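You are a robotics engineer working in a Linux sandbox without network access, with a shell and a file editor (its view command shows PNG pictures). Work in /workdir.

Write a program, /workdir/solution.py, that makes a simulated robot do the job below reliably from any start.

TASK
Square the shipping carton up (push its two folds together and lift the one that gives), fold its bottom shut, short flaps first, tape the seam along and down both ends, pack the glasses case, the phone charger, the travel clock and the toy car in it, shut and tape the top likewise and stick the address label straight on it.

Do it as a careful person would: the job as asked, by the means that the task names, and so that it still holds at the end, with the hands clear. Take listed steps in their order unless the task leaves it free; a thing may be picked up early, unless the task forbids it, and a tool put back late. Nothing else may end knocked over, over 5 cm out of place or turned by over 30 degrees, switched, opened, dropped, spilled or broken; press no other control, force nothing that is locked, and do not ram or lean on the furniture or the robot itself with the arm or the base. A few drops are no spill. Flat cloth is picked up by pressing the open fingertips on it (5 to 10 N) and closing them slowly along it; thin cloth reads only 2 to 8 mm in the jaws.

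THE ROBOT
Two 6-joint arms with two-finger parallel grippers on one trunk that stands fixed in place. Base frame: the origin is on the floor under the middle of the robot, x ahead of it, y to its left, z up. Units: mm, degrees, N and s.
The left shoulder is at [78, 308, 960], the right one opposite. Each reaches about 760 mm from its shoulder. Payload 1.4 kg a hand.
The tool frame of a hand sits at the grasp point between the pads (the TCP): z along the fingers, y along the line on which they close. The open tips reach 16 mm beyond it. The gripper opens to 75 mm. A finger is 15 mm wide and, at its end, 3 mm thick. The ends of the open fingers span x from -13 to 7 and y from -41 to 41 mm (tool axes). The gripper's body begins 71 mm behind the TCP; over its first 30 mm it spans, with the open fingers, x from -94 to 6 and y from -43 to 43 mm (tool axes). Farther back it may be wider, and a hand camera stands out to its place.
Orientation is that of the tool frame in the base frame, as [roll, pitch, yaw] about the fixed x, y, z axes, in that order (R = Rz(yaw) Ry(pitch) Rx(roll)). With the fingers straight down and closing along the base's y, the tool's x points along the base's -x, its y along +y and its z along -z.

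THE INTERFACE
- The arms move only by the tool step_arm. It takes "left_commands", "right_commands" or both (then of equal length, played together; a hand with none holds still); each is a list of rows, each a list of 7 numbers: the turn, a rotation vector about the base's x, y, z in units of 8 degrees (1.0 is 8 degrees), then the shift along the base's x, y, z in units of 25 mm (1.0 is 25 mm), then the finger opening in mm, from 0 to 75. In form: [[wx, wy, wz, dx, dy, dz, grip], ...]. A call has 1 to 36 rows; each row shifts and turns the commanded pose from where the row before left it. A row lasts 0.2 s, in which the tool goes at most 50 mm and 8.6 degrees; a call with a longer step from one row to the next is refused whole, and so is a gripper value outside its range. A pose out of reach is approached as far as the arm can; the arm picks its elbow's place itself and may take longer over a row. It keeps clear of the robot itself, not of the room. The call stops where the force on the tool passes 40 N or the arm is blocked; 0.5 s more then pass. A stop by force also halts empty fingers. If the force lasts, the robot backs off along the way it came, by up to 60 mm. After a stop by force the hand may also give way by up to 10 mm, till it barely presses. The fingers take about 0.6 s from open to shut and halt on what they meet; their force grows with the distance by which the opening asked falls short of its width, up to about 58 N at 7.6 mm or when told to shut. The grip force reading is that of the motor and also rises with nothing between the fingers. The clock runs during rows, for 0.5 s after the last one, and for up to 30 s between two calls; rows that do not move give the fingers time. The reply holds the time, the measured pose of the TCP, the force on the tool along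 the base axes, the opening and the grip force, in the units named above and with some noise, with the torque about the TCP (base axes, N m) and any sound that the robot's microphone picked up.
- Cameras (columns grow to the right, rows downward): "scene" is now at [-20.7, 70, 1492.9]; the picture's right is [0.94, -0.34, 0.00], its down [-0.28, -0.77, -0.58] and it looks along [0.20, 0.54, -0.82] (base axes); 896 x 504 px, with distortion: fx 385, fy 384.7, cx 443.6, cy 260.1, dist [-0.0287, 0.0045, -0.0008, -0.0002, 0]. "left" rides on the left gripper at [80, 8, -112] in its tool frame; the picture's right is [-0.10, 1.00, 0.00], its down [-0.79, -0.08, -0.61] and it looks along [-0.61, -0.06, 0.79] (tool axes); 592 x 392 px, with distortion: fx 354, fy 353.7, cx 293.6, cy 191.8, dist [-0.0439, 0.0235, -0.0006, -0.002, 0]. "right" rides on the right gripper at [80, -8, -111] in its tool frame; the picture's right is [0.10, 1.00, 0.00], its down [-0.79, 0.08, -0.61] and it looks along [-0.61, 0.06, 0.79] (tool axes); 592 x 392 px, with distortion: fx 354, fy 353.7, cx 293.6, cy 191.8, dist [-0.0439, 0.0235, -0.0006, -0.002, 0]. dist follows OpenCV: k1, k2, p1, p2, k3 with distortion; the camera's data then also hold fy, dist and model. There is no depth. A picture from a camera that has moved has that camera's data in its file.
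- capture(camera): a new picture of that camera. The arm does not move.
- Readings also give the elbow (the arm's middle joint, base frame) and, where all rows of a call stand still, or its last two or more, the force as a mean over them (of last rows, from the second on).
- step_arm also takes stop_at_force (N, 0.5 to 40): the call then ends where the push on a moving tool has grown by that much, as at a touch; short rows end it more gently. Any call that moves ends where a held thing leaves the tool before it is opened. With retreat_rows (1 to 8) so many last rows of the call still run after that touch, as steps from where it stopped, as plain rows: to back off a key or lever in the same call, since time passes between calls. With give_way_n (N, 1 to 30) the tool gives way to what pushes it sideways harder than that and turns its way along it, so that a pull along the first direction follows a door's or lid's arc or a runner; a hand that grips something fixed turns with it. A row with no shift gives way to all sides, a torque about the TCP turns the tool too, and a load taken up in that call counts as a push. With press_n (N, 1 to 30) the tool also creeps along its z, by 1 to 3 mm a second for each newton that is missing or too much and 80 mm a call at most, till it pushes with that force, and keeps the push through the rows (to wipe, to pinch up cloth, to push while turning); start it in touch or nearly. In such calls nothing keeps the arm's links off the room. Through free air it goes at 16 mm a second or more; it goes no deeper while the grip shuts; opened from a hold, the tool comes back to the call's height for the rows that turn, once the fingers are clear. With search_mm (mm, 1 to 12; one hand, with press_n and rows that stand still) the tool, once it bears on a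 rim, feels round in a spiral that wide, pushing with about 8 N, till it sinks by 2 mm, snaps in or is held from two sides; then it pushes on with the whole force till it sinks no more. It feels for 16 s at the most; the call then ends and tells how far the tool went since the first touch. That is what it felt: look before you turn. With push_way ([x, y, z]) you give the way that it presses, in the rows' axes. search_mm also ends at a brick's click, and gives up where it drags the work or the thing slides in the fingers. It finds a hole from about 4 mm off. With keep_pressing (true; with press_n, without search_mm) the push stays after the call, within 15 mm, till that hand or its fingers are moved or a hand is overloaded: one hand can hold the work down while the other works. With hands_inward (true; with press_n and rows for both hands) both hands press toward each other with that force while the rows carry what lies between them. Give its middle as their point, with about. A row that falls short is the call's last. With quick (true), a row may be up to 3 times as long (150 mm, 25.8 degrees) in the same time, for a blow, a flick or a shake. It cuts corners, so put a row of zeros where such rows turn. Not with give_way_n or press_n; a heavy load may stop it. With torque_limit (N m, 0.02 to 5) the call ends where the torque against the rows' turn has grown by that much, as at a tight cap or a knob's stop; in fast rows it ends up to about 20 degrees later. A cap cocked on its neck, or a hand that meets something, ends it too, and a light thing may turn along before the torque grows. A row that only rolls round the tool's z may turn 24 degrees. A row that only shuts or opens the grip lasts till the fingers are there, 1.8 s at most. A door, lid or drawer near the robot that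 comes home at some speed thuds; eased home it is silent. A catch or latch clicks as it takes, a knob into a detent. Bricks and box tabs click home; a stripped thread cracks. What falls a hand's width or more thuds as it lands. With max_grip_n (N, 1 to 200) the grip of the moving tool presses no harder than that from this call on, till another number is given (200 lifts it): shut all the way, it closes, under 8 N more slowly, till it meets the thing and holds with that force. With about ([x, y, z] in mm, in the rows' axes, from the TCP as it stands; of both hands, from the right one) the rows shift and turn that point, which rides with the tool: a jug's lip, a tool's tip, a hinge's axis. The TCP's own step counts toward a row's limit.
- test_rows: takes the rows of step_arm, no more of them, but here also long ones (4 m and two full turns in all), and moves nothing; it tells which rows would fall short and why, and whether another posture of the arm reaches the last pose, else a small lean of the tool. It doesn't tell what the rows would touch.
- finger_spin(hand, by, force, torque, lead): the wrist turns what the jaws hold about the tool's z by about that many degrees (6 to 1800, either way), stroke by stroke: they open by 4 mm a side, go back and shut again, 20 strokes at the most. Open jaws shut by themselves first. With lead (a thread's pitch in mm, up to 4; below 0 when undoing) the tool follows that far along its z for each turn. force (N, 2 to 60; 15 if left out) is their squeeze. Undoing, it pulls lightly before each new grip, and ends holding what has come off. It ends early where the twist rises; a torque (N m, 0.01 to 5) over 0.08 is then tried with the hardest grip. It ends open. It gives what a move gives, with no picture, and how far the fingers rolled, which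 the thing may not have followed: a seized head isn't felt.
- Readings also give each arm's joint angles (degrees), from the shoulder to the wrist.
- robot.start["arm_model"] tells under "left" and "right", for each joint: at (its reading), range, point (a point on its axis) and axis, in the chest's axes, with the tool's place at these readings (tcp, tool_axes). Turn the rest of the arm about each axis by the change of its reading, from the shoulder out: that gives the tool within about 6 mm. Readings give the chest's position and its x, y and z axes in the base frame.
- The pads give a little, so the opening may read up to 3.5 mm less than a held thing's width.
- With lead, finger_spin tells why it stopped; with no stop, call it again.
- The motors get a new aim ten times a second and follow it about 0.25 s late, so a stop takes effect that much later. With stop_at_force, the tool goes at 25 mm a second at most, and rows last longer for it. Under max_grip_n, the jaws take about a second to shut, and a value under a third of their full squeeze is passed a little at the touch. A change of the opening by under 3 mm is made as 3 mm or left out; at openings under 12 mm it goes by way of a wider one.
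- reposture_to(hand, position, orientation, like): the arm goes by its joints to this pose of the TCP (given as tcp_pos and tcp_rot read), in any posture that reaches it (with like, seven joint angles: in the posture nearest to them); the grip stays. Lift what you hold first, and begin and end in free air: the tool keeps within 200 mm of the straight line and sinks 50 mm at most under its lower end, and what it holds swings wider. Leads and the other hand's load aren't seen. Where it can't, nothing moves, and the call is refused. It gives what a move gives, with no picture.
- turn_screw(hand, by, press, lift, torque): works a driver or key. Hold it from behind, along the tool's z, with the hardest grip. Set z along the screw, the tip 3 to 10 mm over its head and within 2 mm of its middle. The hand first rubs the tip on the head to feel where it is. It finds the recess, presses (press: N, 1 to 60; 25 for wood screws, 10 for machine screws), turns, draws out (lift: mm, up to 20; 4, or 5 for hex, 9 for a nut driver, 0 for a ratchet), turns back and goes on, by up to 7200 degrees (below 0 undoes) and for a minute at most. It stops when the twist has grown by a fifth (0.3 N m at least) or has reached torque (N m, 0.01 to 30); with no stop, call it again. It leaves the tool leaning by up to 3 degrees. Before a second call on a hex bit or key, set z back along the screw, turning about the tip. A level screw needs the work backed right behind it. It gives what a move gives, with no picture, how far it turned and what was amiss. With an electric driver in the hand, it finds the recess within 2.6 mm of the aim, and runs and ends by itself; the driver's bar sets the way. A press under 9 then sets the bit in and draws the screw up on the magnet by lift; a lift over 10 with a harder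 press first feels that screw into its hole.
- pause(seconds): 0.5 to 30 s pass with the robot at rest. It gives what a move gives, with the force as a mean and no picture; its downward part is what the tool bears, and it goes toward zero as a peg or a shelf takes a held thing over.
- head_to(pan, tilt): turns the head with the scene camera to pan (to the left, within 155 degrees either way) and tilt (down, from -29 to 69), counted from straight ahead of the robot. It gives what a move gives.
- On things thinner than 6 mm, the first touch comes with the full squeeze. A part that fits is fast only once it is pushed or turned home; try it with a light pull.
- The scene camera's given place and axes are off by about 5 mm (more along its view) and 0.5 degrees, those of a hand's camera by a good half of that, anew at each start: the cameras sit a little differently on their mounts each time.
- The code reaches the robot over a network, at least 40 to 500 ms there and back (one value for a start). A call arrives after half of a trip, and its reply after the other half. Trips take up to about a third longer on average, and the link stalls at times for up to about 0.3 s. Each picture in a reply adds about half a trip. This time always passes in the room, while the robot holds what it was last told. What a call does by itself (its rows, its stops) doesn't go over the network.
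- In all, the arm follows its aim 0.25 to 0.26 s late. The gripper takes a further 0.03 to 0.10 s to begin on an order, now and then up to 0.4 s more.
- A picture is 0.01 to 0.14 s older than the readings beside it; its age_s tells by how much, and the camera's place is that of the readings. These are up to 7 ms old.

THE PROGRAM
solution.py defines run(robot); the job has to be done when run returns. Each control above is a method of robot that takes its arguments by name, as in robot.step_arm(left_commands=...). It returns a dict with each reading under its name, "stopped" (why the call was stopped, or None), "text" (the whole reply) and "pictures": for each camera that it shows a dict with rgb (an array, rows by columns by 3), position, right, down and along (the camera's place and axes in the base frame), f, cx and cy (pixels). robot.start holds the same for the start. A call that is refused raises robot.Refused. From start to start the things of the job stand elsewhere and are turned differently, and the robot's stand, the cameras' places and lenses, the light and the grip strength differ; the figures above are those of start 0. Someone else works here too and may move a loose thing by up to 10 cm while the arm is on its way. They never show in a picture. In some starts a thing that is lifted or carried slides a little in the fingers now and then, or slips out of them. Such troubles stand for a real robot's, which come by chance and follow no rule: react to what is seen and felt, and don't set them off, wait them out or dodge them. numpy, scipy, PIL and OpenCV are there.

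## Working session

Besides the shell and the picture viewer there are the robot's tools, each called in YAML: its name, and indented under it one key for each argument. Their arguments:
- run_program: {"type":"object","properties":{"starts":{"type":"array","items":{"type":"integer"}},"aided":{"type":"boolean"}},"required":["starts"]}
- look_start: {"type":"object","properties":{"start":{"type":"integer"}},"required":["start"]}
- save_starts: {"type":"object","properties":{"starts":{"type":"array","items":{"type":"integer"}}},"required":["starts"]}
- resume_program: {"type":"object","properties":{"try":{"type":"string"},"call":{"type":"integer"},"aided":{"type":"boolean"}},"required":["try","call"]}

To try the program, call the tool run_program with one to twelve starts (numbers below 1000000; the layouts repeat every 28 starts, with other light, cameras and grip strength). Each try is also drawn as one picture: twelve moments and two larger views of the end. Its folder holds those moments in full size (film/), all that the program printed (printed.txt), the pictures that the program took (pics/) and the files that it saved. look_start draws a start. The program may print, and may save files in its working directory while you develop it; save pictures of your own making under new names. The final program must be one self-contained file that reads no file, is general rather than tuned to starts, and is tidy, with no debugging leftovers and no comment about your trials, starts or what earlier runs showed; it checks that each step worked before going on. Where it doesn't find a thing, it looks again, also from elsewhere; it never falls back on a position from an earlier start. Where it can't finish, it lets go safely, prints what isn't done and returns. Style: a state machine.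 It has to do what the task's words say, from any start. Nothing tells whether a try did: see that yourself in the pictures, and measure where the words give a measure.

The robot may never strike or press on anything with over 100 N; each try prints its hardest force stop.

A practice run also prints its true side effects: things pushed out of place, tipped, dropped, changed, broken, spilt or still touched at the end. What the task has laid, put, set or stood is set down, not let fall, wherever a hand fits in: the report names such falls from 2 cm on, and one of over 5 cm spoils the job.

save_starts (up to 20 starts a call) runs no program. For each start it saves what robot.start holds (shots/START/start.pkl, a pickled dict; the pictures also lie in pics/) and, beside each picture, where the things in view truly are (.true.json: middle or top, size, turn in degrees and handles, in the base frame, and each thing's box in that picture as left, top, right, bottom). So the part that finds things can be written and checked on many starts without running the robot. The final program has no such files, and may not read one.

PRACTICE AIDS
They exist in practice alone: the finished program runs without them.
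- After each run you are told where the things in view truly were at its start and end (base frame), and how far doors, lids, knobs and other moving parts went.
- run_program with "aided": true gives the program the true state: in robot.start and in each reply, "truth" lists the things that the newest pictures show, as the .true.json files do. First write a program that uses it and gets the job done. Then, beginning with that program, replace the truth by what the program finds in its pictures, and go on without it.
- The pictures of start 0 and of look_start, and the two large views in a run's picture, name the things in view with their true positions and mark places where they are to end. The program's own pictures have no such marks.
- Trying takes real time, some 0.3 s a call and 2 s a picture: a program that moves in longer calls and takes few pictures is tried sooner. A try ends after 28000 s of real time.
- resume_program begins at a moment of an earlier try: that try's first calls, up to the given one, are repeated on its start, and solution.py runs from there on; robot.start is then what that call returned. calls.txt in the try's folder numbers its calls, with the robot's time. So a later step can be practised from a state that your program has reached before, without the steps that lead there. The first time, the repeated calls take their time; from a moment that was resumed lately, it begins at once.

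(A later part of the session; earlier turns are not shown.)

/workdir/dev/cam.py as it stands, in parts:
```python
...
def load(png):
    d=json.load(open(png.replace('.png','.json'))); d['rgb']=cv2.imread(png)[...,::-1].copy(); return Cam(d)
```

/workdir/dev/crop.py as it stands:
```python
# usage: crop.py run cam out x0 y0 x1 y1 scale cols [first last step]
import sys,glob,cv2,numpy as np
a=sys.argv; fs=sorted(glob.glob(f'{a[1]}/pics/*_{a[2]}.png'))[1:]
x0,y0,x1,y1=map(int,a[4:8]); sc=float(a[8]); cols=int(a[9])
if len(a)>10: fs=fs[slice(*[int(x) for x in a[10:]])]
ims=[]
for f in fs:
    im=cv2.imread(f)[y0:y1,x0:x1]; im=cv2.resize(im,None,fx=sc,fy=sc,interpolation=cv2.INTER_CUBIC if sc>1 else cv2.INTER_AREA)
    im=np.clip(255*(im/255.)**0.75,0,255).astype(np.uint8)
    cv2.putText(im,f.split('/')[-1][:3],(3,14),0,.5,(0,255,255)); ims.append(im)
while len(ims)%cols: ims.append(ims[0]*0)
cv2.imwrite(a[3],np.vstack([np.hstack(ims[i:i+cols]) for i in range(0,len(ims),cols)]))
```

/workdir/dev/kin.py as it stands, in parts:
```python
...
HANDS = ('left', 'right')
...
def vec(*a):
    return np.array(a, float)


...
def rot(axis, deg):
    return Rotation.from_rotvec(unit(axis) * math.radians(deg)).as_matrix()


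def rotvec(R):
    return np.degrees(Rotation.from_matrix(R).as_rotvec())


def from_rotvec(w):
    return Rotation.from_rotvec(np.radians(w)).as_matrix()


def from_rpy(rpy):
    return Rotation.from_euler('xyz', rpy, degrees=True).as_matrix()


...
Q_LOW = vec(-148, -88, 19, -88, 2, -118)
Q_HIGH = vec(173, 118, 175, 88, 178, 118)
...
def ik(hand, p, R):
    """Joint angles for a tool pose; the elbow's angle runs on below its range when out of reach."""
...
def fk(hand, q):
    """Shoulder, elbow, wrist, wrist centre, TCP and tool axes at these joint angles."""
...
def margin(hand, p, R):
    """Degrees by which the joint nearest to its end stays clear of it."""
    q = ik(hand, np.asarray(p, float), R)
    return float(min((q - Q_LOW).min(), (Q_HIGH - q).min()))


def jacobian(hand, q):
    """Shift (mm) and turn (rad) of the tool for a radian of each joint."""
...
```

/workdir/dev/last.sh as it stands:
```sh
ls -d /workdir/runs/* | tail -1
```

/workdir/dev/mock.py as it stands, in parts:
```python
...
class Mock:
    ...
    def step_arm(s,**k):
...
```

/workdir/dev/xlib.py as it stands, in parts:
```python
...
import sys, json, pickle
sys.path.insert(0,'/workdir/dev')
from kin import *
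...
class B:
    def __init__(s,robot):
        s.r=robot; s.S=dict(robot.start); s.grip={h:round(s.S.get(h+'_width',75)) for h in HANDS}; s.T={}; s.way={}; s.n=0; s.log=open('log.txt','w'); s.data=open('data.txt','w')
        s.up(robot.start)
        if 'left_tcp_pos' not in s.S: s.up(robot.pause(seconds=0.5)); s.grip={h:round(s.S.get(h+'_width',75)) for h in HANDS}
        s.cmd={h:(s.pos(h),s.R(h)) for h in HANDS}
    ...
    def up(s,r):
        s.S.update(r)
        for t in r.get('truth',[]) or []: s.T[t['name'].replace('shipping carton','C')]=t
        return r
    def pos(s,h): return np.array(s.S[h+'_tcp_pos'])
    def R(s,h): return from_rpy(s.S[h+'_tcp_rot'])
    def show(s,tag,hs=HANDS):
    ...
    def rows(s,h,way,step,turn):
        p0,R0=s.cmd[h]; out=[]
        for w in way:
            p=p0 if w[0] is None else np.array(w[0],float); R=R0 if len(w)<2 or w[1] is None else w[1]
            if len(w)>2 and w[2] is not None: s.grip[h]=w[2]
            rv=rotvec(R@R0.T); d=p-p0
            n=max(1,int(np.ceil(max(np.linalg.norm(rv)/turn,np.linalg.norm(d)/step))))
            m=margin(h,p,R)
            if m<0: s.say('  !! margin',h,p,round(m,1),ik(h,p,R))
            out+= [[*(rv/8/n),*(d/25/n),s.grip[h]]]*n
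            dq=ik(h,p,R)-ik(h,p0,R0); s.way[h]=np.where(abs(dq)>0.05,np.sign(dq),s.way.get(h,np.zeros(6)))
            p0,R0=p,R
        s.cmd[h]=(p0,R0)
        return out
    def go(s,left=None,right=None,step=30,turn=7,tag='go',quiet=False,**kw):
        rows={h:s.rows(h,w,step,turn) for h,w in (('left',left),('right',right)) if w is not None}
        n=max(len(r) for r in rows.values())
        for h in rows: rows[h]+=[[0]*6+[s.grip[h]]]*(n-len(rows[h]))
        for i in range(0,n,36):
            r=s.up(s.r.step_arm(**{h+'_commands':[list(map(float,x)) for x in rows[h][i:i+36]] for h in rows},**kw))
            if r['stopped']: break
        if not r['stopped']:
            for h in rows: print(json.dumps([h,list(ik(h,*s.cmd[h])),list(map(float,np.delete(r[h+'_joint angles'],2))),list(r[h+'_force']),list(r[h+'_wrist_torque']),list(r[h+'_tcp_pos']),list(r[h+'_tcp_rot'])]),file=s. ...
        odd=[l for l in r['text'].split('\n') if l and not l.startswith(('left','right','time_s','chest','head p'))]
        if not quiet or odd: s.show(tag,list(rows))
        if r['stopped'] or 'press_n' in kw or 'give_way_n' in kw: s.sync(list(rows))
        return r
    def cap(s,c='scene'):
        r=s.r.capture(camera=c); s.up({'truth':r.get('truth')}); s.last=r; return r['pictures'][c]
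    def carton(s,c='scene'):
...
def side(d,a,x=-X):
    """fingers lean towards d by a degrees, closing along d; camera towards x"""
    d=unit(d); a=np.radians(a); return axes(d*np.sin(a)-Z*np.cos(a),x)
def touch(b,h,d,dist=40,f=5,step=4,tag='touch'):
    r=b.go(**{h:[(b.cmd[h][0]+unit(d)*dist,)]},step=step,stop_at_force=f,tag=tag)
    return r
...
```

View /tmp/a.png

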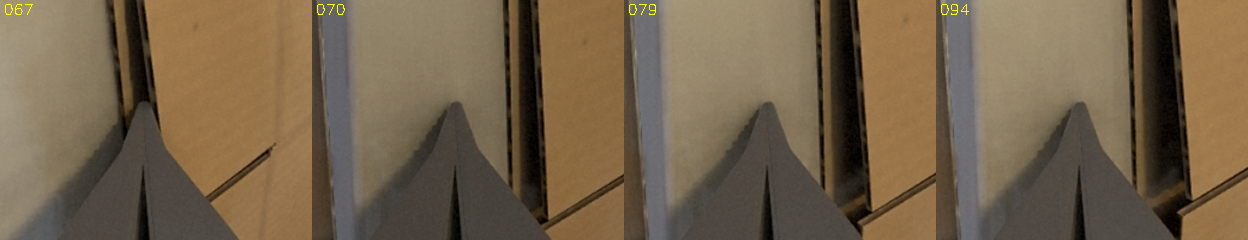

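```bash
cd /workdir && cat > dev/motion.py <<'E'
from kin import *
from dataclasses import dataclass, field, replace

STIFFNESS = vec(80, 80, 80, 10, 10, 10)          # N m per radian
SLACK = vec(0.2, 0.7, 0.45, 0.3, 0.4, 0.33)      # degrees by which friction holds each joint back
TIP = vec(0, 0, 16)
NONE = np.zeros(3)


@dataclass
class Aim:
    """Where a point of the tool is to be, and with what force it is to push there."""
    point: np.ndarray
    R: np.ndarray
    at: np.ndarray = field(default_factory=NONE.copy)
    push: np.ndarray = field(default_factory=NONE.copy)
    grip: float = None

    @property
    def tcp(self):
        return self.point - self.R @ self.at

    @property
    def wrench(self):
        return np.r_[self.push, np.cross(self.R @ self.at, self.push)]

    def by(self, shift=NONE, **changes):
        return replace(self, point=self.point + shift, **changes)


class Arm:
    """One arm's readings, and the command that brings its soft joints to an aim."""

    def __init__(self, hand, reply):
        self.hand = hand
        self.read(reply)
        self.grip = round(self.width)
        self.load = (0.0, NONE)
        self.forget()

    def read(self, reply):
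        self.p = np.array(reply[self.hand + '_tcp_pos'], float)
        self.R = from_rpy(reply[self.hand + '_tcp_rot'])
        self.force = np.array(reply[self.hand + '_force'], float)
        self.torque = np.array(reply[self.hand + '_wrist_torque'], float)
        self.width = reply[self.hand + '_width']
        self.q = ik(self.hand, self.p, self.R)

    def here(self, at=NONE):
        return Aim(self.p + self.R @ at, self.R, at)

    def forget(self):
        """After a stop the robot commands the pose that the tool has got to."""
        self.aim = self.here()
        self.way = np.zeros(6)
        self.bias = np.zeros(6)
        self.command = fk(self.hand, self.q + self.give(self.q, self.R, np.zeros(6)))[4:]

    def give(self, q, R, wrench):
        """Degrees by which the joints yield to the load in the hand and to a push."""
        weight, centre = self.load
        wrench = wrench + np.r_[Z * weight, np.cross(R @ centre, Z * weight)]
        if not wrench.any():
            return np.zeros(6)
        return np.degrees(jacobian(self.hand, q).T @ wrench / 1000 / STIFFNESS)

    def rows_needed(self, aim, step, turn):
        return max(np.linalg.norm(aim.tcp - self.aim.tcp) / step,
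                   np.linalg.norm(rotvec(aim.R @ self.aim.R.T)) / turn,
                   np.linalg.norm(aim.push - self.aim.push) / 2.5, 1)

    def rows_to(self, aim, count):
        old, rows = self.aim, []
        if aim.grip is not None:
            self.grip = aim.grip
        begin, swing = old.tcp + old.R @ aim.at, rotvec(aim.R @ old.R.T)
        last = ik(self.hand, old.tcp, old.R)
        for s in np.arange(1, count + 1) / count:
            R = from_rotvec(swing * s) @ old.R
            q = ik(self.hand, begin + (aim.point - begin) * s - R @ aim.at, R)
            self.way = np.clip(self.way + (q - last) / 0.15, -1, 1)
            wrench = old.wrench + (aim.wrench - old.wrench) * s
            wanted = q + self.bias + SLACK * self.way + self.give(q, R, wrench)
            rows.append(self.row_to(*fk(self.hand, np.clip(wanted, Q_LOW, Q_HIGH))[4:]))
            last = q
        self.aim = replace(aim, grip=None)
        return rows

    def row_to(self, p, R):
        shift, swing = p - self.command[0], rotvec(R @ self.command[1].T)
        share = min(1.0, 49 / max(np.linalg.norm(shift), 1e-9), 8.5 / max(np.linalg.norm(swing), 1e-9))
        self.command = (self.command[0] + shift * share, from_rotvec(swing * share) @ self.command[1])
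        return [float(v) for v in (*swing * share / 8, *shift * share / 25, self.grip)]

    def miss(self):
        return ik(self.hand, self.aim.tcp, self.aim.R) - self.q

    def correct(self):
        """Shift the command by what the joints have missed, and by their slack where they must turn back."""
        miss = self.miss()
        way = np.sign(miss) * (abs(miss) > 0.06)
        self.bias += miss * abs(way)
        self.way = np.where(way * self.way < 0, 0.5 * way, self.way)

    def is_there(self, tolerance):
        return (np.linalg.norm(self.here(self.aim.at).point - self.aim.point) < tolerance
                and np.linalg.norm(rotvec(self.aim.R @ self.R.T)) < tolerance)


class Body:
    """Both arms and the cameras."""

    def __init__(self, robot):
        self.robot = robot
        reply = robot.start if 'left_tcp_pos' in robot.start else robot.pause(seconds=0.5)
        self.arms = {hand: Arm(hand, reply) for hand in HANDS}
        self.left, self.right = self.arms.values()

    def take(self, reply):
        for arm in self.arms.values():
            arm.read(reply)
        return reply

    def move(self, left=None, right=None, step=30.0, turn=6.0, rest=0, **options):
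        """Lead the hands through their aims, in time with each other; tell why the robot stopped, if it did."""
        paths = {hand: [path] if isinstance(path, Aim) else list(path)
                 for hand, path in zip(HANDS, (left, right)) if path}
        rows = {hand: [] for hand in paths}
        for k in range(max(map(len, paths.values()))):
            aims = {hand: path[min(k, len(path) - 1)] for hand, path in paths.items()}
            count = math.ceil(max(self.arms[hand].rows_needed(aim, step, turn) for hand, aim in aims.items()))
            for hand, aim in aims.items():
                rows[hand] += self.arms[hand].rows_to(aim, count)
        for hand in rows:
            rows[hand] += [[0.0] * 6 + [float(self.arms[hand].grip)]] * rest
        stopped = None
        for k in range(0, len(rows[hand]), 36):
            part = {hand + '_commands': rows[hand][k:k + 36] for hand in rows}
            stopped = self.take(self.robot.step_arm(**part, **options))['stopped']
            if stopped:
                break
        if stopped or 'stop_at_force' in options:
            for hand in rows:
                self.arms[hand].forget()
        return stopped

    def settle(self, *hands, tolerance=1.2, tries=4):
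        """Bring hands that are in free air exactly to their aims."""
        for _ in range(tries):
            astray = [self.arms[hand] for hand in hands if not self.arms[hand].is_there(tolerance)]
            if not astray:
                return
            for arm in astray:
                arm.correct()
            self.move(**{arm.hand: arm.aim for arm in astray})

    def reach(self, tolerance=1.2, **paths):
        stopped = self.move(**paths)
        if not stopped:
            self.settle(*(hand for hand in HANDS if paths.get(hand)), tolerance=tolerance)
        return stopped

    def feel(self, hand, way, depth, force=4.0):
        """Go on along a way till something is met; tell where the aimed point of the tool is then."""
        arm = self.arms[hand]
        at = arm.aim.at
        self.move(**{hand: arm.aim.by(way * (depth + 45))}, step=4, stop_at_force=force)
        return arm.here(at).point
E
cat > dev/ylib.py <<'E'
# experiment layer over motion.Body
import sys, json, pickle
sys.path.insert(0,'/workdir/dev')
from motion import *
from xlib import side, lean, view, tl
np.set_printoptions(precision=1,suppress=True,linewidth=200)
def park(h):
    r=fk(h,[-40,-15,112,83,90,0]); return Aim(r[4],r[5])
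class D(Body):
    def __init__(s,robot):
        super().__init__(robot); s.log=open('log.txt','w'); s.t=0; s.T={}; s.tr(robot.start)
    def say(s,*a): print(*a,file=s.log,flush=True)
    def tr(s,r):
        T={t['name'].replace('shipping carton','C'):t for t in r.get('truth') or []}; s.T.update(T); return T
    def take(s,r):
        s.t=r['time_s']
        odd=[l[:160] for l in r['text'].split('\n') if l and not l.startswith(('left','right','time_s','chest','head p'))]
        if odd: s.say('  >>',s.t,*odd)
        return super().take(r)
    def show(s,tag,hs=HANDS):
        for h in hs:
            a=s.arms[h]; P=a.here(a.aim.at).point
            s.say(tag,s.t,h[0],P,'e',P-a.aim.point,rotvec(a.R@a.aim.R.T),'F',a.force,'w',a.width,'q',a.q.round())
    def move(s,left=None,right=None,tag=None,**k):
        for h,p in zip(HANDS,(left,right)):
            for a in ([p] if isinstance(p,Aim) else p or []):
                if margin(h,a.tcp,a.R)<0: s.say('  !! margin',h,a.tcp,ik(h,a.tcp,a.R))
        r=super().move(left,right,**k)
        if tag: s.show(tag,[h for h,p in zip(HANDS,(left,right)) if p])
        return r
    def cap(s,c='scene'):
        r=s.robot.capture(camera=c); s.seen=s.tr(r); return r['pictures'][c]
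    def carton(s,c='scene'):
        s.cap(c); T=s.seen
        s.say('   CARTON',' '.join('%s=%s'%(''.join(w[0] if w not in('back',) else 'k' for w in n.split()[1:]),t['now']) for n,t in sorted(T.items()) if 'now' in t), [T['C'][k] for k in ('centre','yaw','tilt')] if 'C' in T else '')
        return T
    def save(s,name='state.pkl'):
        """arm state, for resuming"""
        pickle.dump({h:dict(a.__dict__) for h,a in s.arms.items()},open(name,'wb')); s.say('SAVED',name,s.t)
    def restore(s,path):
        for h,d in pickle.load(open('/workdir/runs/'+path,'rb')).items(): s.arms[h].__dict__.update(d)
E
cat > solution.py <<'E'
import sys; sys.path.insert(0,'/workdir/dev')
from ylib import *
def run(robot):
    b=D(robot)
    C=vec(448,25,740); u=rot(Z,-88)@X; v=rot(Z,-88)@Y
    RR=side(-u,25,-v); oR=vec(0,-38,16)
    def pin(C,u,v,a,deep):
        RL=side(v,a,-u); L=Aim(C+u*15-v*142,RL,TIP)
        b.reach(left=[L.by(Z*40,grip=0),L.by(Z*15)])
        P=b.feel('left',-Z,15); b.say('table',P)
        L=Aim(vec(*L.point[:2],P[2]+6),RL,TIP)
        b.reach(left=L); L=L.by(v*deep); b.reach(left=L,step=5,tag='in')
        b.move(left=L.by(-Z*3,push=-Z*13+v*2),tag='pin'); b.cap('left')
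    R=Aim(C+u*275-v*10,RR,oR)
    b.move(left=Aim(C-v*142+Z*150,side(v,28,-u),TIP,grip=0),right=R.by(Z*150,grip=75))
    pin(C,u,v,28,19)
    b.reach(right=R.by(Z*15)); P=b.feel('right',-Z,15); b.say('table',P)
    R=Aim(vec(*R.point[:2],P[2]+2),RR,oR); b.reach(right=R)
    def at(th,f=1):
        t=np.radians(th); return R.by(-u*15+Z*150*np.sin(t)-u*150*(1-np.cos(t)),push=f*(-u*4*max(0.3,np.cos(t))+Z*1*np.cos(t)))
    b.move(right=at(0),step=5,tag='push')
    b.move(right=[at(5),at(15),at(22)],step=6,tag='lift'); b.carton(); b.cap('left')
    b.save()
    L=b.left.aim
    b.move(left=L.by(Z*8,push=NONE),tag='unpin'); b.carton(); b.cap('left')
    L=L.by(Z*8+v*18,push=NONE,R=side(v,42,-u)); b.move(left=L,step=5,tag='deeper'); b.carton(); b.cap('left')
    b.move(left=L.by(-Z*8,push=-Z*13+v*2),tag='pin'); b.carton(); b.cap('left')
    now=22
    for top in (60,90,110,130):
        for th in list(range(now+20,top,20))+[top]:
            b.move(right=[at(th-10),at(th)],step=8,tag='lift %d'%th)
        b.carton(); b.cap('left')
        now=max(5,top-85)
        b.move(right=[at(th,0).by(u*5) for th in range(top,now-1,-5)],step=10,tag='back')
        b.carton(); robot.pause(seconds=3); b.carton()
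E
python3 dev/mock.py 2>&1 | tail -5
```

```text
mock ok
```

run_program:
  starts: [27]
  aided: true

```text
start 27: the program ran to its end; ended at 134 s after 76 calls; force stops 0; side effects: lp carton left bottom is still touched; picture: runs/020_start27/film.png
truly, at the start (base frame, mm): shipping carton middle [448.0, 25.0, 742.0], turned -88.0 degrees; glasses case middle [306.0, -433.0, 762.0], turned 170.0 degrees; shipping carton inside top [404.0, 24.0, 818.0], turned -88.0 degrees; phone charger middle [401.0, -361.0, 758.0], turned 164.0 degrees; travel clock middle [328.0, -342.0, 772.0], turned 173.0 degrees; toy car middle [252.0, -325.0, 763.0], turned 171.0 degrees; address label middle [514.0, -417.0, 815.0], turned -96.0 degrees; lost property tray middle [316.0, -388.0, 747.0], turned 168.0 degrees; shipping carton left bottom flap middle [362.0, 58.0, 748.0], turned to 0.0 degrees (shut 90.0, open 0.0); shipping carton front bottom flap middle [359.0, 22.0, 742.0], turned to 0.0 degrees (shut 90.0, open 0.0); shipping carton back bottom flap middle [364.0, -127.0, 751.0], turned to 0.0 degrees (shut 90.0, open 0.0); shipping carton right bottom flap middle [369.0, -162.0, 744.0], turned to -0.0 degrees (shut 90.0, open 0.0); shipping carton left wall middle [447.0, 60.0, 748.0], turned to 2.0 degrees (shut 90.0, open 0.0); shipping carton right wall middle [453.0, -160.0, 744.0], turned to 2.0 degrees (shut 90.0, open 0.0); label feeder middle [540.0, -420.0, 777.0], turned -96.0 degrees; shipping carton back wall middle [452.0, -125.0, 751.0], turned to 178.0 degrees (shut 90.0, open 0.0)
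truly, at the end (base frame, mm): shipping carton middle [453.0, 42.0, 742.0], turned -89.0 degrees; glasses case middle [306.0, -433.0, 762.0], turned 170.0 degrees; shipping carton inside top [408.0, 42.0, 818.0], turned -89.0 degrees; phone charger middle [401.0, -361.0, 758.0], turned 164.0 degrees; travel clock middle [328.0, -342.0, 772.0], turned 173.0 degrees; toy car middle [252.0, -325.0, 763.0], turned 171.0 degrees; address label middle [514.0, -417.0, 815.0], turned -96.0 degrees; shipping carton front bottom flap middle [364.0, 41.0, 742.0], turned to -0.0 degrees (shut 90.0, open 0.0); shipping carton left bottom flap middle [367.0, 76.0, 748.0], turned to 0.4 degrees (shut 90.0, open 0.0); shipping carton back bottom flap middle [367.0, -109.0, 751.0], turned to 0.0 degrees (shut 90.0, open 0.0); shipping carton left wall middle [452.0, 78.0, 748.0], turned to 2.0 degrees (shut 90.0, open 0.0); shipping carton right wall middle [457.0, -143.0, 744.0], turned to 2.0 degrees (shut 90.0, open 0.0); shipping carton back wall middle [456.0, -107.0, 751.0], turned to 178.0 degrees (shut 90.0, open 0.0); shipping carton back top flap middle [545.0, -106.0, 751.0], turned to 0.1 degrees (shut 90.0, open 0.0); shipping carton front top flap middle [542.0, 44.0, 742.0], turned to 0.3 degrees (shut 90.0, open 0.0); shipping carton left top flap middle [537.0, 79.0, 748.0], turned to 0.1 degrees (shut 90.0, open 0.0)
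truly, parts that move: shipping carton left bottom flap turns from 90 (shut) to 0 (open) degrees: 0 at the start, 0 to 0.4 on the way, 0.4 at the end; shipping carton front bottom flap turns from 90 (shut) to 0 (open) degrees: 0 at the start, 0 to 0.1 on the way, -0 at the end; shipping carton back bottom flap turns from 90 (shut) to 0 (open) degrees: 0 at the start, 0 to 0 on the way, 0 at the end; shipping carton right bottom flap turns from 90 (shut) to 0 (open) degrees: -0 at the start, -0 to -0 on the way, -0 at the end; shipping carton left wall turns from 90 (shut) to 0 (open) degrees: 2 at the start, 2 to 2.1 on the way, 2 at the end; shipping carton right wall turns from 90 (shut) to 0 (open) degrees: 2 at the start, 2 to 2.1 on the way, 2 at the end; shipping carton back wall turns from 90 (shut) to 0 (open) degrees: 178 at the start, 177.9 to 178 on the way, 178 at the end; shipping carton right top flap turns from 90 (shut) to 0 (open) degrees: -0 at the start, -0 to 0.3 on the way, 0.3 at the end
```

```bash
cd /workdir && cat runs/020_start27/log.txt | cut -c1-190 | head -28; python3 dev/crop.py runs/020_start27 left /tmp/a.png 170 60 430 260 1.2 4 0 4
```

```text
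  >> 10.7 stopped in row 6 (left hand): the force on the tool changed by as much as was asked; the commanded pose now lies on the row's line, as far along as the tool got
table [308.4   3.6 745.4]
in 15.1 l [324.1   4.5 752.8] e [-1.5 -1.2  1.4] [-0.3 -0.3  0.1] F [-2.3  2.3  0.7] w 0.0 q [ 62.  40. 108.  18. 115. -28.]
pin 18.0 l [323.    5.6 745.8] e [-2.6 -0.1 -2.6] [-0.1  1.4 -0.3] F [-2.1 -0.7 14. ] w 0.0 q [ 62.  41. 108.  18. 114. -29.]
  >> 26.3 stopped in row 6 (right hand): the force on the tool changed by as much as was asked; the commanded pose now lies on the row's line, as far along as the tool go
table [ 449.3 -250.5  743. ]
push 28.7 r [ 445.1 -218.5  747.3] e [-2.  16.7  2.3] [ 3.3  0.7 -0. ] F [ 2.1 -0.4 -1.2] w 74.9 q [ 4. 49. 87. 44. 62.  2.]
lift 31.8 r [ 443.7 -205.8  804.8] e [-3.  18.5  3.6] [3.6 0.8 0.1] F [ 0.   0.5 -1.8] w 74.9 q [ 6. 43. 84. 52. 61.  4.]
   CARTON kbf=0.0 ktf=0.1 kw=178.0 fbf=0.1 lbf=0.0 lw=2.0 rbf=-0.0 rtf=0.3 rw=2.0 [[453.0, 42.0, 742.0], -89.0, 0]
SAVED state.pkl 31.8
unpin 34.5 l [345.6  -9.1 788.1] e [ 20.  -14.8  31.7] [-1.5 -5.  -0.4] F [ 1.   1.6 -1.1] w 0.0 q [ 62.  37. 106.  20. 118. -31.]
   CARTON kbf=0.0 ktf=0.1 kw=178.0 fbf=0.1 lbf=0.0 lw=2.0 rbf=-0.0 rtf=0.3 rw=2.0 [[453.0, 42.0, 742.0], -89.0, 0]
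deeper 36.6 l [362.7  -5.7 790.8] e [ 19.1 -12.1  34.3] [-1.  -5.4 -0.5] F [-0.4  0.   0.4] w 0.0 q [ 64.  39. 112.   4. 132. -34.]
   CARTON kbf=0.0 ktf=0.1 kw=178.0 fbf=0.1 lbf=0.0 lw=2.0 rbf=-0.0 rtf=0.3 rw=2.0 [[453.0, 42.0, 742.0], -89.0, 0]
pin 39.3 l [346.3   4.  756.9] e [ 2.7 -2.3  8.4] [ 0.  -0.3 -1.3] F [-1.4 -0.1  6. ] w 0.0 q [ 64.  41. 114.   4. 128. -32.]
   CARTON kbf=0.0 ktf=0.1 kw=178.0 fbf=-0.0 lbf=0.4 lw=2.0 rbf=-0.0 rtf=0.3 rw=2.0 [[453.0, 42.0, 742.0], -89.0, 0]
lift 42 42.4 r [ 443.7 -179.3  847.9] e [-2.1 17.4  2.5] [3.4 0.3 0.2] F [ 0.1  0.3 -1. ] w 74.9 q [ 9. 39. 79. 58. 62.  8.]
lift 60 44.5 r [ 444.5 -148.4  879.4] e [ 0.  11.8  4.5] [ 2.5 -0.   0.3] F [-0.6 -0.8 -0.9] w 74.9 q [13. 39. 73. 63. 63. 13.]
   CARTON kbf=0.0 ktf=0.1 kw=178.0 fbf=-0.0 lbf=0.4 lw=2.0 rbf=-0.0 rtf=0.3 rw=2.0 [[453.0, 42.0, 742.0], -89.0, 0]
back 50.6 r [ 446.3 -239.3  758.3] e [-0.9  0.3  0.2] [-0.1  0.2  0.1] F [-2.2  0.   1. ] w 74.9 q [ 3. 47. 86. 46. 65.  1.]
   CARTON kbf=0.0 ktf=0.1 kw=178.0 fbf=-0.0 lbf=0.4 lw=2.0 rbf=-0.0 rtf=0.3 rw=2.0 [[453.0, 42.0, 742.0], -89.0, 0]
   CARTON kbf=0.0 ktf=0.1 kw=178.0 fbf=-0.0 lbf=0.4 lw=2.0 rbf=-0.0 rtf=0.3 rw=2.0 [[453.0, 42.0, 742.0], -89.0, 0]
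lift 25 57.4 r [ 444.3 -202.   810.7] e [-2.3 19.1  2.3] [ 3.7  0.7 -0. ] F [-0.3 -0.5 -1. ] w 74.9 q [ 6. 42. 83. 53. 61.  5.]
lift 45 59.8 r [ 443.7 -175.7  853. ] e [-1.8 15.6  1.9] [3.6 0.3 0.1] F [-0.7  0.1 -1.1] w 74.9 q [ 9. 39. 78. 59. 62.  8.]
lift 65 62.1 r [ 442.7 -139.5  882. ] e [-1.4  9.1  1.1] [ 2.1 -0.   0.4] F [-1.5 -1.3 -0.2] w 74.9 q [15. 39. 72. 63. 64. 14.]
lift 85 64.5 r [441.8 -91.4 895.3] e [-0.5  6.9  0.8] [1.2 0.  0.2] F [-1.9 -1.8 -0.2] w 74.9 q [21. 41. 65. 65. 65. 21.]
lift 90 66.5 r [440.  -79.6 893.4] e [-1.8  5.7 -1.6] [1.2 0.1 0.1] F [-0.7 -0.7  0. ] w 74.9 q [22. 42. 64. 64. 66. 22.]
   CARTON kbf=0.0 ktf=0.1 kw=178.0 fbf=-0.0 ftf=0.3 lbf=0.4 lw=2.0 rbf=-0.0 rw=2.0 [[453.0, 42.0, 742.0], -89.0, 0]
```

View /tmp/a.png

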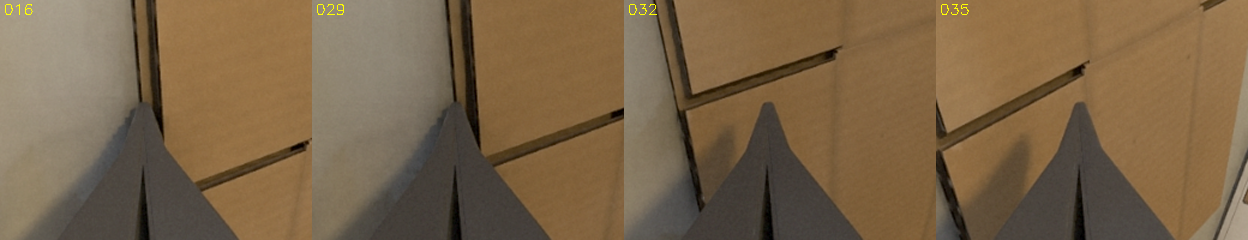

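```bash
cd /workdir
python3 - <<'E'
s=open('dev/motion.py').read()
s=s.replace("""            for hand in rows:
                self.arms[hand].forget()
        return stopped""","""            for arm in self.arms.values():
                arm.forget()
        return stopped""")
open('dev/motion.py','w').write(s)
s=open('solution.py').read()
s=s.replace("    pin(C,u,v,28,19)\n","")
s=s.replace("b.reach(right=R)\n","b.move(right=R.by(Z*3)); pin(C,u,v,28,20); b.reach(right=R)\n")
s=s.replace("    now=22\n","    now=22\n    if b.T.get('C left wall',{'now':20})['now']<10: return\n")
open('solution.py','w').write(s)
E
python3 dev/mock.py 2>&1 | tail -5
```

```text
mock ok
```

run_program:
  starts: [27]
  aided: true

```text
start 27: the program ran to its end; ended at 43 s after 36 calls; force stops 0; side effects: lp carton front bottom is still touched; picture: runs/021_start27/film.png
truly, at the start (base frame, mm): shipping carton middle [448.0, 25.0, 742.0], turned -88.0 degrees; glasses case middle [306.0, -433.0, 762.0], turned 170.0 degrees; shipping carton inside top [404.0, 24.0, 818.0], turned -88.0 degrees; phone charger middle [401.0, -361.0, 758.0], turned 164.0 degrees; travel clock middle [328.0, -342.0, 772.0], turned 173.0 degrees; toy car middle [252.0, -325.0, 763.0], turned 171.0 degrees; address label middle [514.0, -417.0, 815.0], turned -96.0 degrees; lost property tray middle [316.0, -388.0, 747.0], turned 168.0 degrees; shipping carton left bottom flap middle [362.0, 58.0, 748.0], turned to 0.0 degrees (shut 90.0, open 0.0); shipping carton front bottom flap middle [359.0, 22.0, 742.0], turned to 0.0 degrees (shut 90.0, open 0.0); shipping carton back bottom flap middle [364.0, -127.0, 751.0], turned to 0.0 degrees (shut 90.0, open 0.0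); shipping carton right bottom flap middle [369.0, -162.0, 744.0], turned to -0.0 degrees (shut 90.0, open 0.0); shipping carton left wall middle [447.0, 60.0, 748.0], turned to 2.0 degrees (shut 90.0, open 0.0); shipping carton right wall middle [453.0, -160.0, 744.0], turned to 2.0 degrees (shut 90.0, open 0.0); label feeder middle [540.0, -420.0, 777.0], turned -96.0 degrees; shipping carton back wall middle [452.0, -125.0, 751.0], turned to 178.0 degrees (shut 90.0, open 0.0)
truly, at the end (base frame, mm): shipping carton middle [467.0, 41.0, 742.0], turned -90.0 degrees; glasses case middle [306.0, -433.0, 762.0], turned 170.0 degrees; shipping carton inside top [422.0, 41.0, 819.0], turned -90.0 degrees; phone charger middle [401.0, -361.0, 758.0], turned 164.0 degrees; travel clock middle [328.0, -342.0, 772.0], turned 173.0 degrees; toy car middle [252.0, -325.0, 763.0], turned 171.0 degrees; address label middle [514.0, -417.0, 815.0], turned -96.0 degrees; shipping carton front bottom flap middle [378.0, 41.0, 742.0], turned to -0.0 degrees (shut 90.0, open 0.0); shipping carton left bottom flap middle [382.0, 77.0, 752.0], turned to -0.0 degrees (shut 90.0, open 0.0); shipping carton right wall middle [467.0, -144.0, 749.0], turned to 5.2 degrees (shut 90.0, open 0.0); shipping carton back wall middle [467.0, -108.0, 759.0], turned to 174.8 degrees (shut 90.0, open 0.0); shipping carton right bottom flap middle [382.0, -144.0, 749.0], turned to -0.0 degrees (shut 90.0, open 0.0); shipping carton back bottom flap middle [378.0, -108.0, 760.0], turned to -1.2 degrees (shut 90.0, open 0.0); shipping carton left wall middle [467.0, 77.0, 752.0], turned to 5.2 degrees (shut 90.0, open 0.0); shipping carton back top flap middle [556.0, -108.0, 759.0], turned to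 0.0 degrees (shut 90.0, open 0.0); shipping carton front top flap middle [555.0, 41.0, 742.0], turned to 0.6 degrees (shut 90.0, open 0.0)
truly, parts that move: shipping carton left bottom flap turns from 90 (shut) to 0 (open) degrees: 0 at the start, 0 to 0.1 on the way, -0 at the end; shipping carton front bottom flap turns from 90 (shut) to 0 (open) degrees: 0 at the start, -0.3 to 0 on the way, -0 at the end; shipping carton back bottom flap turns from 90 (shut) to 0 (open) degrees: 0 at the start, -1.2 to 0 on the way, -1.2 at the end; shipping carton right bottom flap turns from 90 (shut) to 0 (open) degrees: -0 at the start, -0 to -0 on the way, -0 at the end; shipping carton left wall turns from 90 (shut) to 0 (open) degrees: 2 at the start, 2 to 20.4 on the way, 5.2 at the end; shipping carton right wall turns from 90 (shut) to 0 (open) degrees: 2 at the start, 2 to 20.4 on the way, 5.2 at the end; shipping carton back wall turns from 90 (shut) to 0 (open) degrees: 178 at the start, 159.6 to 178 on the way, 174.8 at the end; shipping carton right top flap turns from 90 (shut) to 0 (open) degrees: -0 at the start, -0 to 0.4 on the way, 0.4 at the end
```

```bash
cd /workdir && cat runs/021_start27/log.txt | cut -c1-190 | head -28; python3 dev/crop.py runs/021_start27 left /tmp/a.png 170 60 430 260 1.0 5 0 5; tail -12 runs/021_start27/calls.txt | tr '\n' ';'
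```

```text
  >> 12.0 stopped in row 6 (right hand): the force on the tool changed by as much as was asked; the commanded pose now lies on the row's line, as far along as the tool go
table [ 450.5 -249.4  742.9]
  >> 16.5 stopped in row 5 (left hand): the force on the tool changed by as much as was asked; the commanded pose now lies on the row's line, as far along as the tool got
table [306.2   6.5 745.7]
in 22.9 l [324.8   8.6 750.1] e [-1.8  2.9 -1.6] [0.6 0.  0.1] F [-0.8  1.8  1.5] w 0.0 q [ 62.  40. 108.  19. 115. -29.]
pin 26.8 l [323.6   4.9 746. ] e [-3.  -0.8 -2.7] [-0.5  1.6 -0. ] F [-2.5  1.6 14.7] w 0.0 q [ 62.  41. 108.  19. 113. -29.]
push 31.4 r [ 444.5 -230.1  745. ] e [-2.6  5.1  0.1] [ 2.   0.7 -0.6] F [ 0.6 -4.1  0.1] w 74.9 q [ 3. 49. 87. 44. 63.  2.]
lift 34.5 r [ 445.2 -219.5  799.4] e [-1.5  4.8 -1.7] [ 1.3  0.3 -0.1] F [ 0.6 -3.7 -2. ] w 74.9 q [ 5. 43. 84. 52. 64.  3.]
   CARTON kbf=0.0 ktf=0.0 kw=159.6 fbf=-0.0 lbf=-0.0 lw=20.4 rbf=-0.0 rtf=-0.0 rw=20.4 [[453.0, 27.0, 749.0], -88.0, 3]
SAVED state.pkl 34.5
unpin 37.2 l [326.7   7.2 756.8] e [0.1 1.5 0.1] [0.2 0.5 0.2] F [-0.4 -0.7 -0.4] w 0.0 q [ 62.  39. 108.  20. 115. -29.]
   CARTON kbf=0.0 ktf=0.0 kw=165.4 fbf=-0.1 lbf=-0.0 lw=14.6 rbf=-0.0 rtf=-0.0 rw=14.6 [[451.0, 34.0, 748.0], -88.0, 3]
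deeper 39.3 l [343.1   7.1 755.6] e [-1.5  0.8 -1.1] [0.2 0.6 0.2] F [0.9 0.6 1.1] w 0.0 q [ 64.  42. 113.   6. 127. -30.]
   CARTON kbf=-1.2 ktf=0.0 kw=172.6 fbf=-0.3 lbf=-0.0 lw=7.4 rbf=-0.0 rtf=0.4 rw=7.4 [[466.0, 41.0, 743.0], -90.0, 1]
pin 42.1 l [341.    8.9 746.2] e [-3.6  2.5 -2.5] [0.5 0.9 0. ] F [-4.1  1.7 16.1] w 0.0 q [ 64.  43. 113.   5. 127. -30.]
   CARTON kbf=-1.2 ktf=0.0 kw=174.8 fbf=-0.0 lbf=-0.0 lw=5.2 rbf=-0.0 rtf=0.4 rw=5.2 [[467.0, 41.0, 742.0], -90.0, 0]
25 34.5 s step_arm;26 34.8 s capture;27 35.1 s capture;28 37.2 s step_arm;29 37.4 s capture;30 37.8 s capture;31 39.3 s step_arm;32 39.6 s capture;33 40.0 s capture;34 42.1 s step_arm;35 42.4 s capture;36 42.7 s capture;
```

View /tmp/a.png

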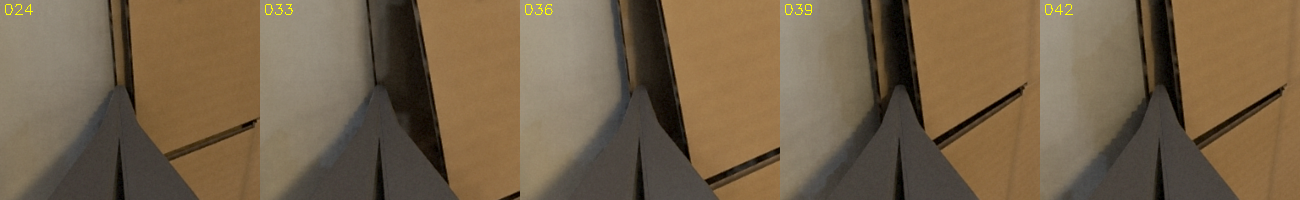

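```bash
cd /workdir && python3 - <<'E'
s=open('dev/ylib.py').read()
s=s.replace("""    def __init__(s,robot):
        super().__init__(robot); s.log=open('log.txt','w'); s.t=0; s.T={}; s.tr(robot.start)
""","""    def __init__(s,robot,resume=None):
        super().__init__(robot); s.log=open('log.txt','w'); s.t=0; s.T={}; s.tr(robot.start); s.hist=open('hist.pkl','wb'); s.memo={}
        if resume:
            t0=robot.start.get('time_s') or robot.pause(seconds=0.5)['time_s']; f=open('/workdir/runs/%s/hist.pkl'%resume,'rb')
            try:
                while 1:
                    e=pickle.load(f)
                    if e[0]>t0+0.3: break
                    pickle.dump(e,s.hist); s.memo=e[2]
                    for h,d in e[1].items(): s.arms[h].__dict__.update(d)
            except EOFError: pass
""")
s=s.replace("        if tag: s.show(","        pickle.dump((s.t,{h:dict(a.__dict__) for h,a in s.arms.items()},s.memo),s.hist); s.hist.flush()\n        if tag: s.show(")
s=s.replace("        s.t=r['time_s']\n","        s.t=r['time_s']\n        r=dict(r); r['text']=r['text'].replace('the force on the tool changed by as much as was asked; the commanded pose now lies on the row\\'s line, as far along as the tool got','touch')\n")
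s=s[:s.index("    def save(")]
open('dev/ylib.py','w').write(s)
E
cat > solution.py <<'E'
import sys; sys.path.insert(0,'/workdir/dev')
from ylib import *
def run(robot):
    b=D(robot)
    C=vec(448,25,740); u=rot(Z,-88)@X; v=rot(Z,-88)@Y
    RR=side(-u,25,-v); oR=vec(0,-38,16)
    def pin(C,u,v,a,deep):
        RL=side(v,a,-u); L=Aim(C+u*15-v*142,RL,TIP)
        b.reach(left=[L.by(Z*15,grip=0)])
        P=b.feel('left',-Z,15); b.say('table',P)
        L=Aim(vec(*L.point[:2],P[2]+6),RL,TIP)
        b.reach(left=L); L=L.by(v*deep); b.reach(left=L,step=5,tag='in')
        b.move(left=L.by(-Z*3,push=-Z*13+v*2),tag='pin'); b.cap('left')
    R=Aim(C+u*275-v*30,RR,oR)
    b.move(left=Aim(C-v*142+Z*150,side(v,28,-u),TIP,grip=0),right=R.by(Z*150,grip=75))
    b.reach(right=R.by(Z*15)); P=b.feel('right',-Z,15); b.say('table',P)
    R=Aim(vec(*R.point[:2],P[2]+2),RR,oR); b.move(right=R.by(Z*3)); pin(C,u,v,28,20); b.reach(right=R)
    def at(th,f=1):
        t=np.radians(th); return R.by(-u*15+Z*150*np.sin(t)-u*150*(1-np.cos(t)),push=f*(-u*4*max(0.3,np.cos(t))+Z*1*np.cos(t)))
    b.move(right=at(0),step=5,tag='push')
    b.move(right=[at(5),at(15),at(22)],step=6,tag='lift'); b.carton(); b.cap('left')
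    b.move(right=[at(12,.7),at(5,.3),at(2,0).by(u*20)],step=4,tag='lower'); b.carton(); b.cap('left')
    b.move(left=b.left.aim.by(Z*5-v*5,push=NONE),tag='unpin'); b.carton()
    pin(C,u,v,48,34); b.carton()
    b.reach(right=R); b.move(right=at(0),step=5,tag='push')
    now=0
    for top in (60,90,110,130):
        for th in list(range(now+20,top,20))+[top]:
            b.move(right=[at(th-10),at(th)],step=8,tag='lift %d'%th)
        T=b.carton(); b.cap('left')
        if T.get('C left wall',{'now':40})['now']<30: return
        now=max(5,top-85)
        b.move(right=[at(th,0).by(u*5) for th in range(top,now-1,-5)],step=10,tag='back')
        b.carton(); robot.pause(seconds=3); b.carton()
E
python3 dev/mock.py 2>&1 | tail -5
```

```text
mock ok
```

run_program:
  starts: [27]
  aided: true

```text
start 27: the program ran to its end; ended at 97 s after 71 calls; force stops 0; side effects: lp carton front bottom is still touched; picture: runs/022_start27/film.png
truly, at the start (base frame, mm): shipping carton middle [448.0, 25.0, 742.0], turned -88.0 degrees; glasses case middle [306.0, -433.0, 762.0], turned 170.0 degrees; shipping carton inside top [404.0, 24.0, 818.0], turned -88.0 degrees; phone charger middle [401.0, -361.0, 758.0], turned 164.0 degrees; travel clock middle [328.0, -342.0, 772.0], turned 173.0 degrees; toy car middle [252.0, -325.0, 763.0], turned 171.0 degrees; address label middle [514.0, -417.0, 815.0], turned -96.0 degrees; lost property tray middle [316.0, -388.0, 747.0], turned 168.0 degrees; shipping carton left bottom flap middle [362.0, 58.0, 748.0], turned to 0.0 degrees (shut 90.0, open 0.0); shipping carton front bottom flap middle [359.0, 22.0, 742.0], turned to 0.0 degrees (shut 90.0, open 0.0); shipping carton back bottom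 flap middle [364.0, -127.0, 751.0], turned to 0.0 degrees (shut 90.0, open 0.0); shipping carton right bottom flap middle [369.0, -162.0, 744.0], turned to -0.0 degrees (shut 90.0, open 0.0); shipping carton left wall middle [447.0, 60.0, 748.0], turned to 2.0 degrees (shut 90.0, open 0.0); shipping carton right wall middle [453.0, -160.0, 744.0], turned to 2.0 degrees (shut 90.0, open 0.0); label feeder middle [540.0, -420.0, 777.0], turned -96.0 degrees; shipping carton back wall middle [452.0, -125.0, 751.0], turned to 178.0 degrees (shut 90.0, open 0.0)
truly, at the end (base frame, mm): shipping carton middle [474.0, 29.0, 742.0], turned -92.0 degrees; shipping carton inside top [429.0, 30.0, 819.0], turned -92.0 degrees; phone charger middle [401.0, -361.0, 758.0], turned 164.0 degrees; travel clock middle [328.0, -342.0, 772.0], turned 173.0 degrees; toy car middle [252.0, -325.0, 763.0], turned 171.0 degrees; shipping carton front bottom flap middle [385.0, 32.0, 742.0], turned to -0.1 degrees (shut 90.0, open 0.0); shipping carton left bottom flap middle [390.0, 70.0, 767.0], turned to 0.2 degrees (shut 90.0, open 0.0); shipping carton back bottom flap middle [380.0, -112.0, 788.0], turned to 0.0 degrees (shut 90.0, open 0.0); shipping carton left wall middle [475.0, 67.0, 767.0], turned to 16.4 degrees (shut 90.0, open 0.0); shipping carton back wall middle [469.0, -115.0, 788.0], turned to 163.6 degrees (shut 90.0, open 0.0); shipping carton right bottom flap middle [383.0, -151.0, 763.0], turned to -0.0 degrees (shut 90.0, open 0.0); shipping carton back top flap middle [558.0, -118.0, 788.0], turned to 0.0 degrees (shut 90.0, open 0.0); shipping carton front top flap middle [563.0, 26.0, 742.0], turned to 0.0 degrees (shut 90.0, open 0.0); shipping carton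 left top flap middle [560.0, 64.0, 767.0], turned to 0.0 degrees (shut 90.0, open 0.0); red tape gun middle [549.0, 262.0, 769.0], turned -29.0 degrees; carton leaflet middle [784.0, -144.0, 873.0], turned -114.0 degrees
truly, parts that move: shipping carton left bottom flap turns from 90 (shut) to 0 (open) degrees: 0 at the start, 0 to 0.2 on the way, 0.2 at the end; shipping carton front bottom flap turns from 90 (shut) to 0 (open) degrees: 0 at the start, -0.1 to 0.8 on the way, -0.1 at the end; shipping carton back bottom flap turns from 90 (shut) to 0 (open) degrees: 0 at the start, 0 to 0 on the way, 0 at the end; shipping carton right bottom flap turns from 90 (shut) to 0 (open) degrees: -0 at the start, -0 to -0 on the way, -0 at the end; shipping carton left wall turns from 90 (shut) to 0 (open) degrees: 2 at the start, 2 to 56 on the way, 16.4 at the end; shipping carton right wall turns from 90 (shut) to 0 (open) degrees: 2 at the start, 2 to 56 on the way, 16.4 at the end; shipping carton back wall turns from 90 (shut) to 0 (open) degrees: 178 at the start, 124 to 178 on the way, 163.6 at the end; shipping carton right top flap turns from 90 (shut) to 0 (open) degrees: -0 at the start, -0 to -0 on the way, -0 at the end
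```

```bash
cd /workdir && cat runs/022_start27/log.txt | cut -c1-150 | sed 's/ w [0-9.]* q.*//' | grep -v ">>"; python3 dev/crop.py runs/022_start27 left /tmp/a.png 170 60 430 260 1.0 5 1 6
```

```text
table [ 430.1 -250.5  742.5]
table [305.4   6.1 745.7]
in 21.7 l [326.2   8.7 749.7] e [-0.4  2.9 -2. ] [ 0.2 -0.1  0.3] F [-0.2  1.3  0.6]
pin 24.6 l [322.    4.1 745.5] e [-4.6 -1.6 -3.2] [-0.3  1.5 -0.3] F [-2.3  0.2 13.4]
push 29.4 r [ 426.5 -232.4  747.8] e [-0.6  3.5  3.2] [ 1.6  0.2 -0.4] F [ 1.9 -4.6  1.2]
lift 32.6 r [ 428.4 -221.4  800.7] e [ 1.7  3.6 -0. ] [ 1.1 -0.4 -0.1] F [ 2.1 -3.8 -1.3]
   CARTON kbf=0.0 ktf=0.0 kw=159.8 fbf=-0.0 lbf=0.0 lw=20.2 rbf=-0.0 rtf=-0.0 rw=20.3 [[452.0, 26.0, 742.0], -88.0, 0]
lower 37.6 r [ 429.1 -255.1  750.7] e [1.3 0.6 1. ] [ 0.4 -0.3 -0.1] F [-1.1  0.3  0.6]
   CARTON kbf=0.0 ktf=0.0 kw=175.0 fbf=-0.0 lbf=0.0 lw=5.0 rbf=-0.0 rtf=-0.0 rw=5.0 [[452.0, 26.0, 742.0], -88.0, 0]
unpin 40.4 l [321.6   5.6 753.4] e [ 0.   0.1 -0.3] [-0.1  0.3  0.1] F [ 1.6 -2.2 -1.7]
   CARTON kbf=0.0 ktf=0.0 kw=175.0 fbf=-0.0 lbf=0.0 lw=5.0 rbf=-0.0 rtf=-0.0 rw=5.0 [[452.0, 26.0, 742.0], -88.0, 0]
table [308.5   3.1 753. ]
in 54.3 l [336.1   8.3 746.4] e [ -4.5   2.1 -12.6] [1.9 4.8 1.6] F [-2.8  3.4  3.2]
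pin 60.0 l [340.8   7.2 746.4] e [ 0.2  1.  -9.6] [ 2.5  1.4 -2.4] F [-6.2  1.1 14.9]
   CARTON kbf=0.0 ktf=0.0 kw=177.3 fbf=-0.0 lbf=0.2 lw=2.7 rbf=-0.0 rtf=-0.0 rw=2.7 [[471.0, 26.0, 742.0], -93.0, 0]
push 67.2 r [ 428.8 -227.7  750.8] e [1.7 8.2 6.3] [ 2.8 -0.3 -0.5] F [ 2.4 -3.3 -0.6]
lift 20 69.5 r [ 431.1 -217.4  799.4] e [4.3 9.5 3.5] [ 2.5 -0.6 -0.1] F [ 0.1 -3.  -2.5]
lift 40 71.9 r [ 428.1 -195.3  843.4] e [2.2 5.5 2.4] [ 1.8 -0.5 -0.1] F [ 1.3 -2.6 -1.3]
lift 60 74.3 r [ 427.3 -160.1  875.7] e [2.8 0.9 1.3] [ 0.7 -0.9 -0.3] F [ 0.3 -0.5 -1.4]
   CARTON kbf=0.0 ktf=0.0 kw=124.0 fbf=0.8 lbf=0.2 lw=56.0 rbf=-0.0 rtf=-0.0 rw=56.0 [[473.0, 29.0, 747.0], -92.0, 3]
back 80.3 r [ 430.8 -241.5  761.1] e [ 3.5 -1.1  3.5] [ 0.  -0.7 -0.1] F [0.2 0.6 0.7]
   CARTON kbf=0.0 ktf=0.0 kw=164.3 fbf=-0.0 lbf=0.2 lw=15.7 rbf=-0.0 rtf=-0.0 rw=15.7 [[474.0, 29.0, 742.0], -92.0, 0]
   CARTON kbf=0.0 ktf=0.0 kw=164.3 fbf=-0.0 lbf=0.2 lw=15.7 rbf=-0.0 rtf=-0.0 rw=15.7 [[474.0, 29.0, 742.0], -92.0, 0]
lift 25 87.2 r [ 428.  -207.1  814.3] e [ 1.4 14.8  6.3] [ 3.4 -0.5  0. ] F [ 0.2 -0.9 -0.5]
lift 45 89.6 r [ 425.7 -181.1  853.6] e [ 0.1 10.9  3. ] [ 3.  -0.2  0. ] F [ 0.4 -1.2 -1.4]
lift 65 91.9 r [ 423.2 -140.6  886.2] e [-0.9  8.7  5.7] [ 2.4 -0.4  0. ] F [ 0.8  0.2 -0.9]
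lift 85 94.3 r [421.4 -92.  899.9] e [-0.9  7.   6. ] [ 2.1 -0.3  0.3] F [-2.2 -0.8 -0.6]
lift 90 96.3 r [419.9 -79.6 901.1] e [-2.   6.4  6.6] [ 2.  -0.4  0.2] F [-2.  -0.8 -0.3]
   CARTON kbf=0.0 ktf=0.0 kw=163.6 fbf=-0.1 ftf=0.0 lbf=0.2 lw=16.4 rbf=-0.0 rw=16.4 [[474.0, 29.0, 742.0], -92.0, 0]
```

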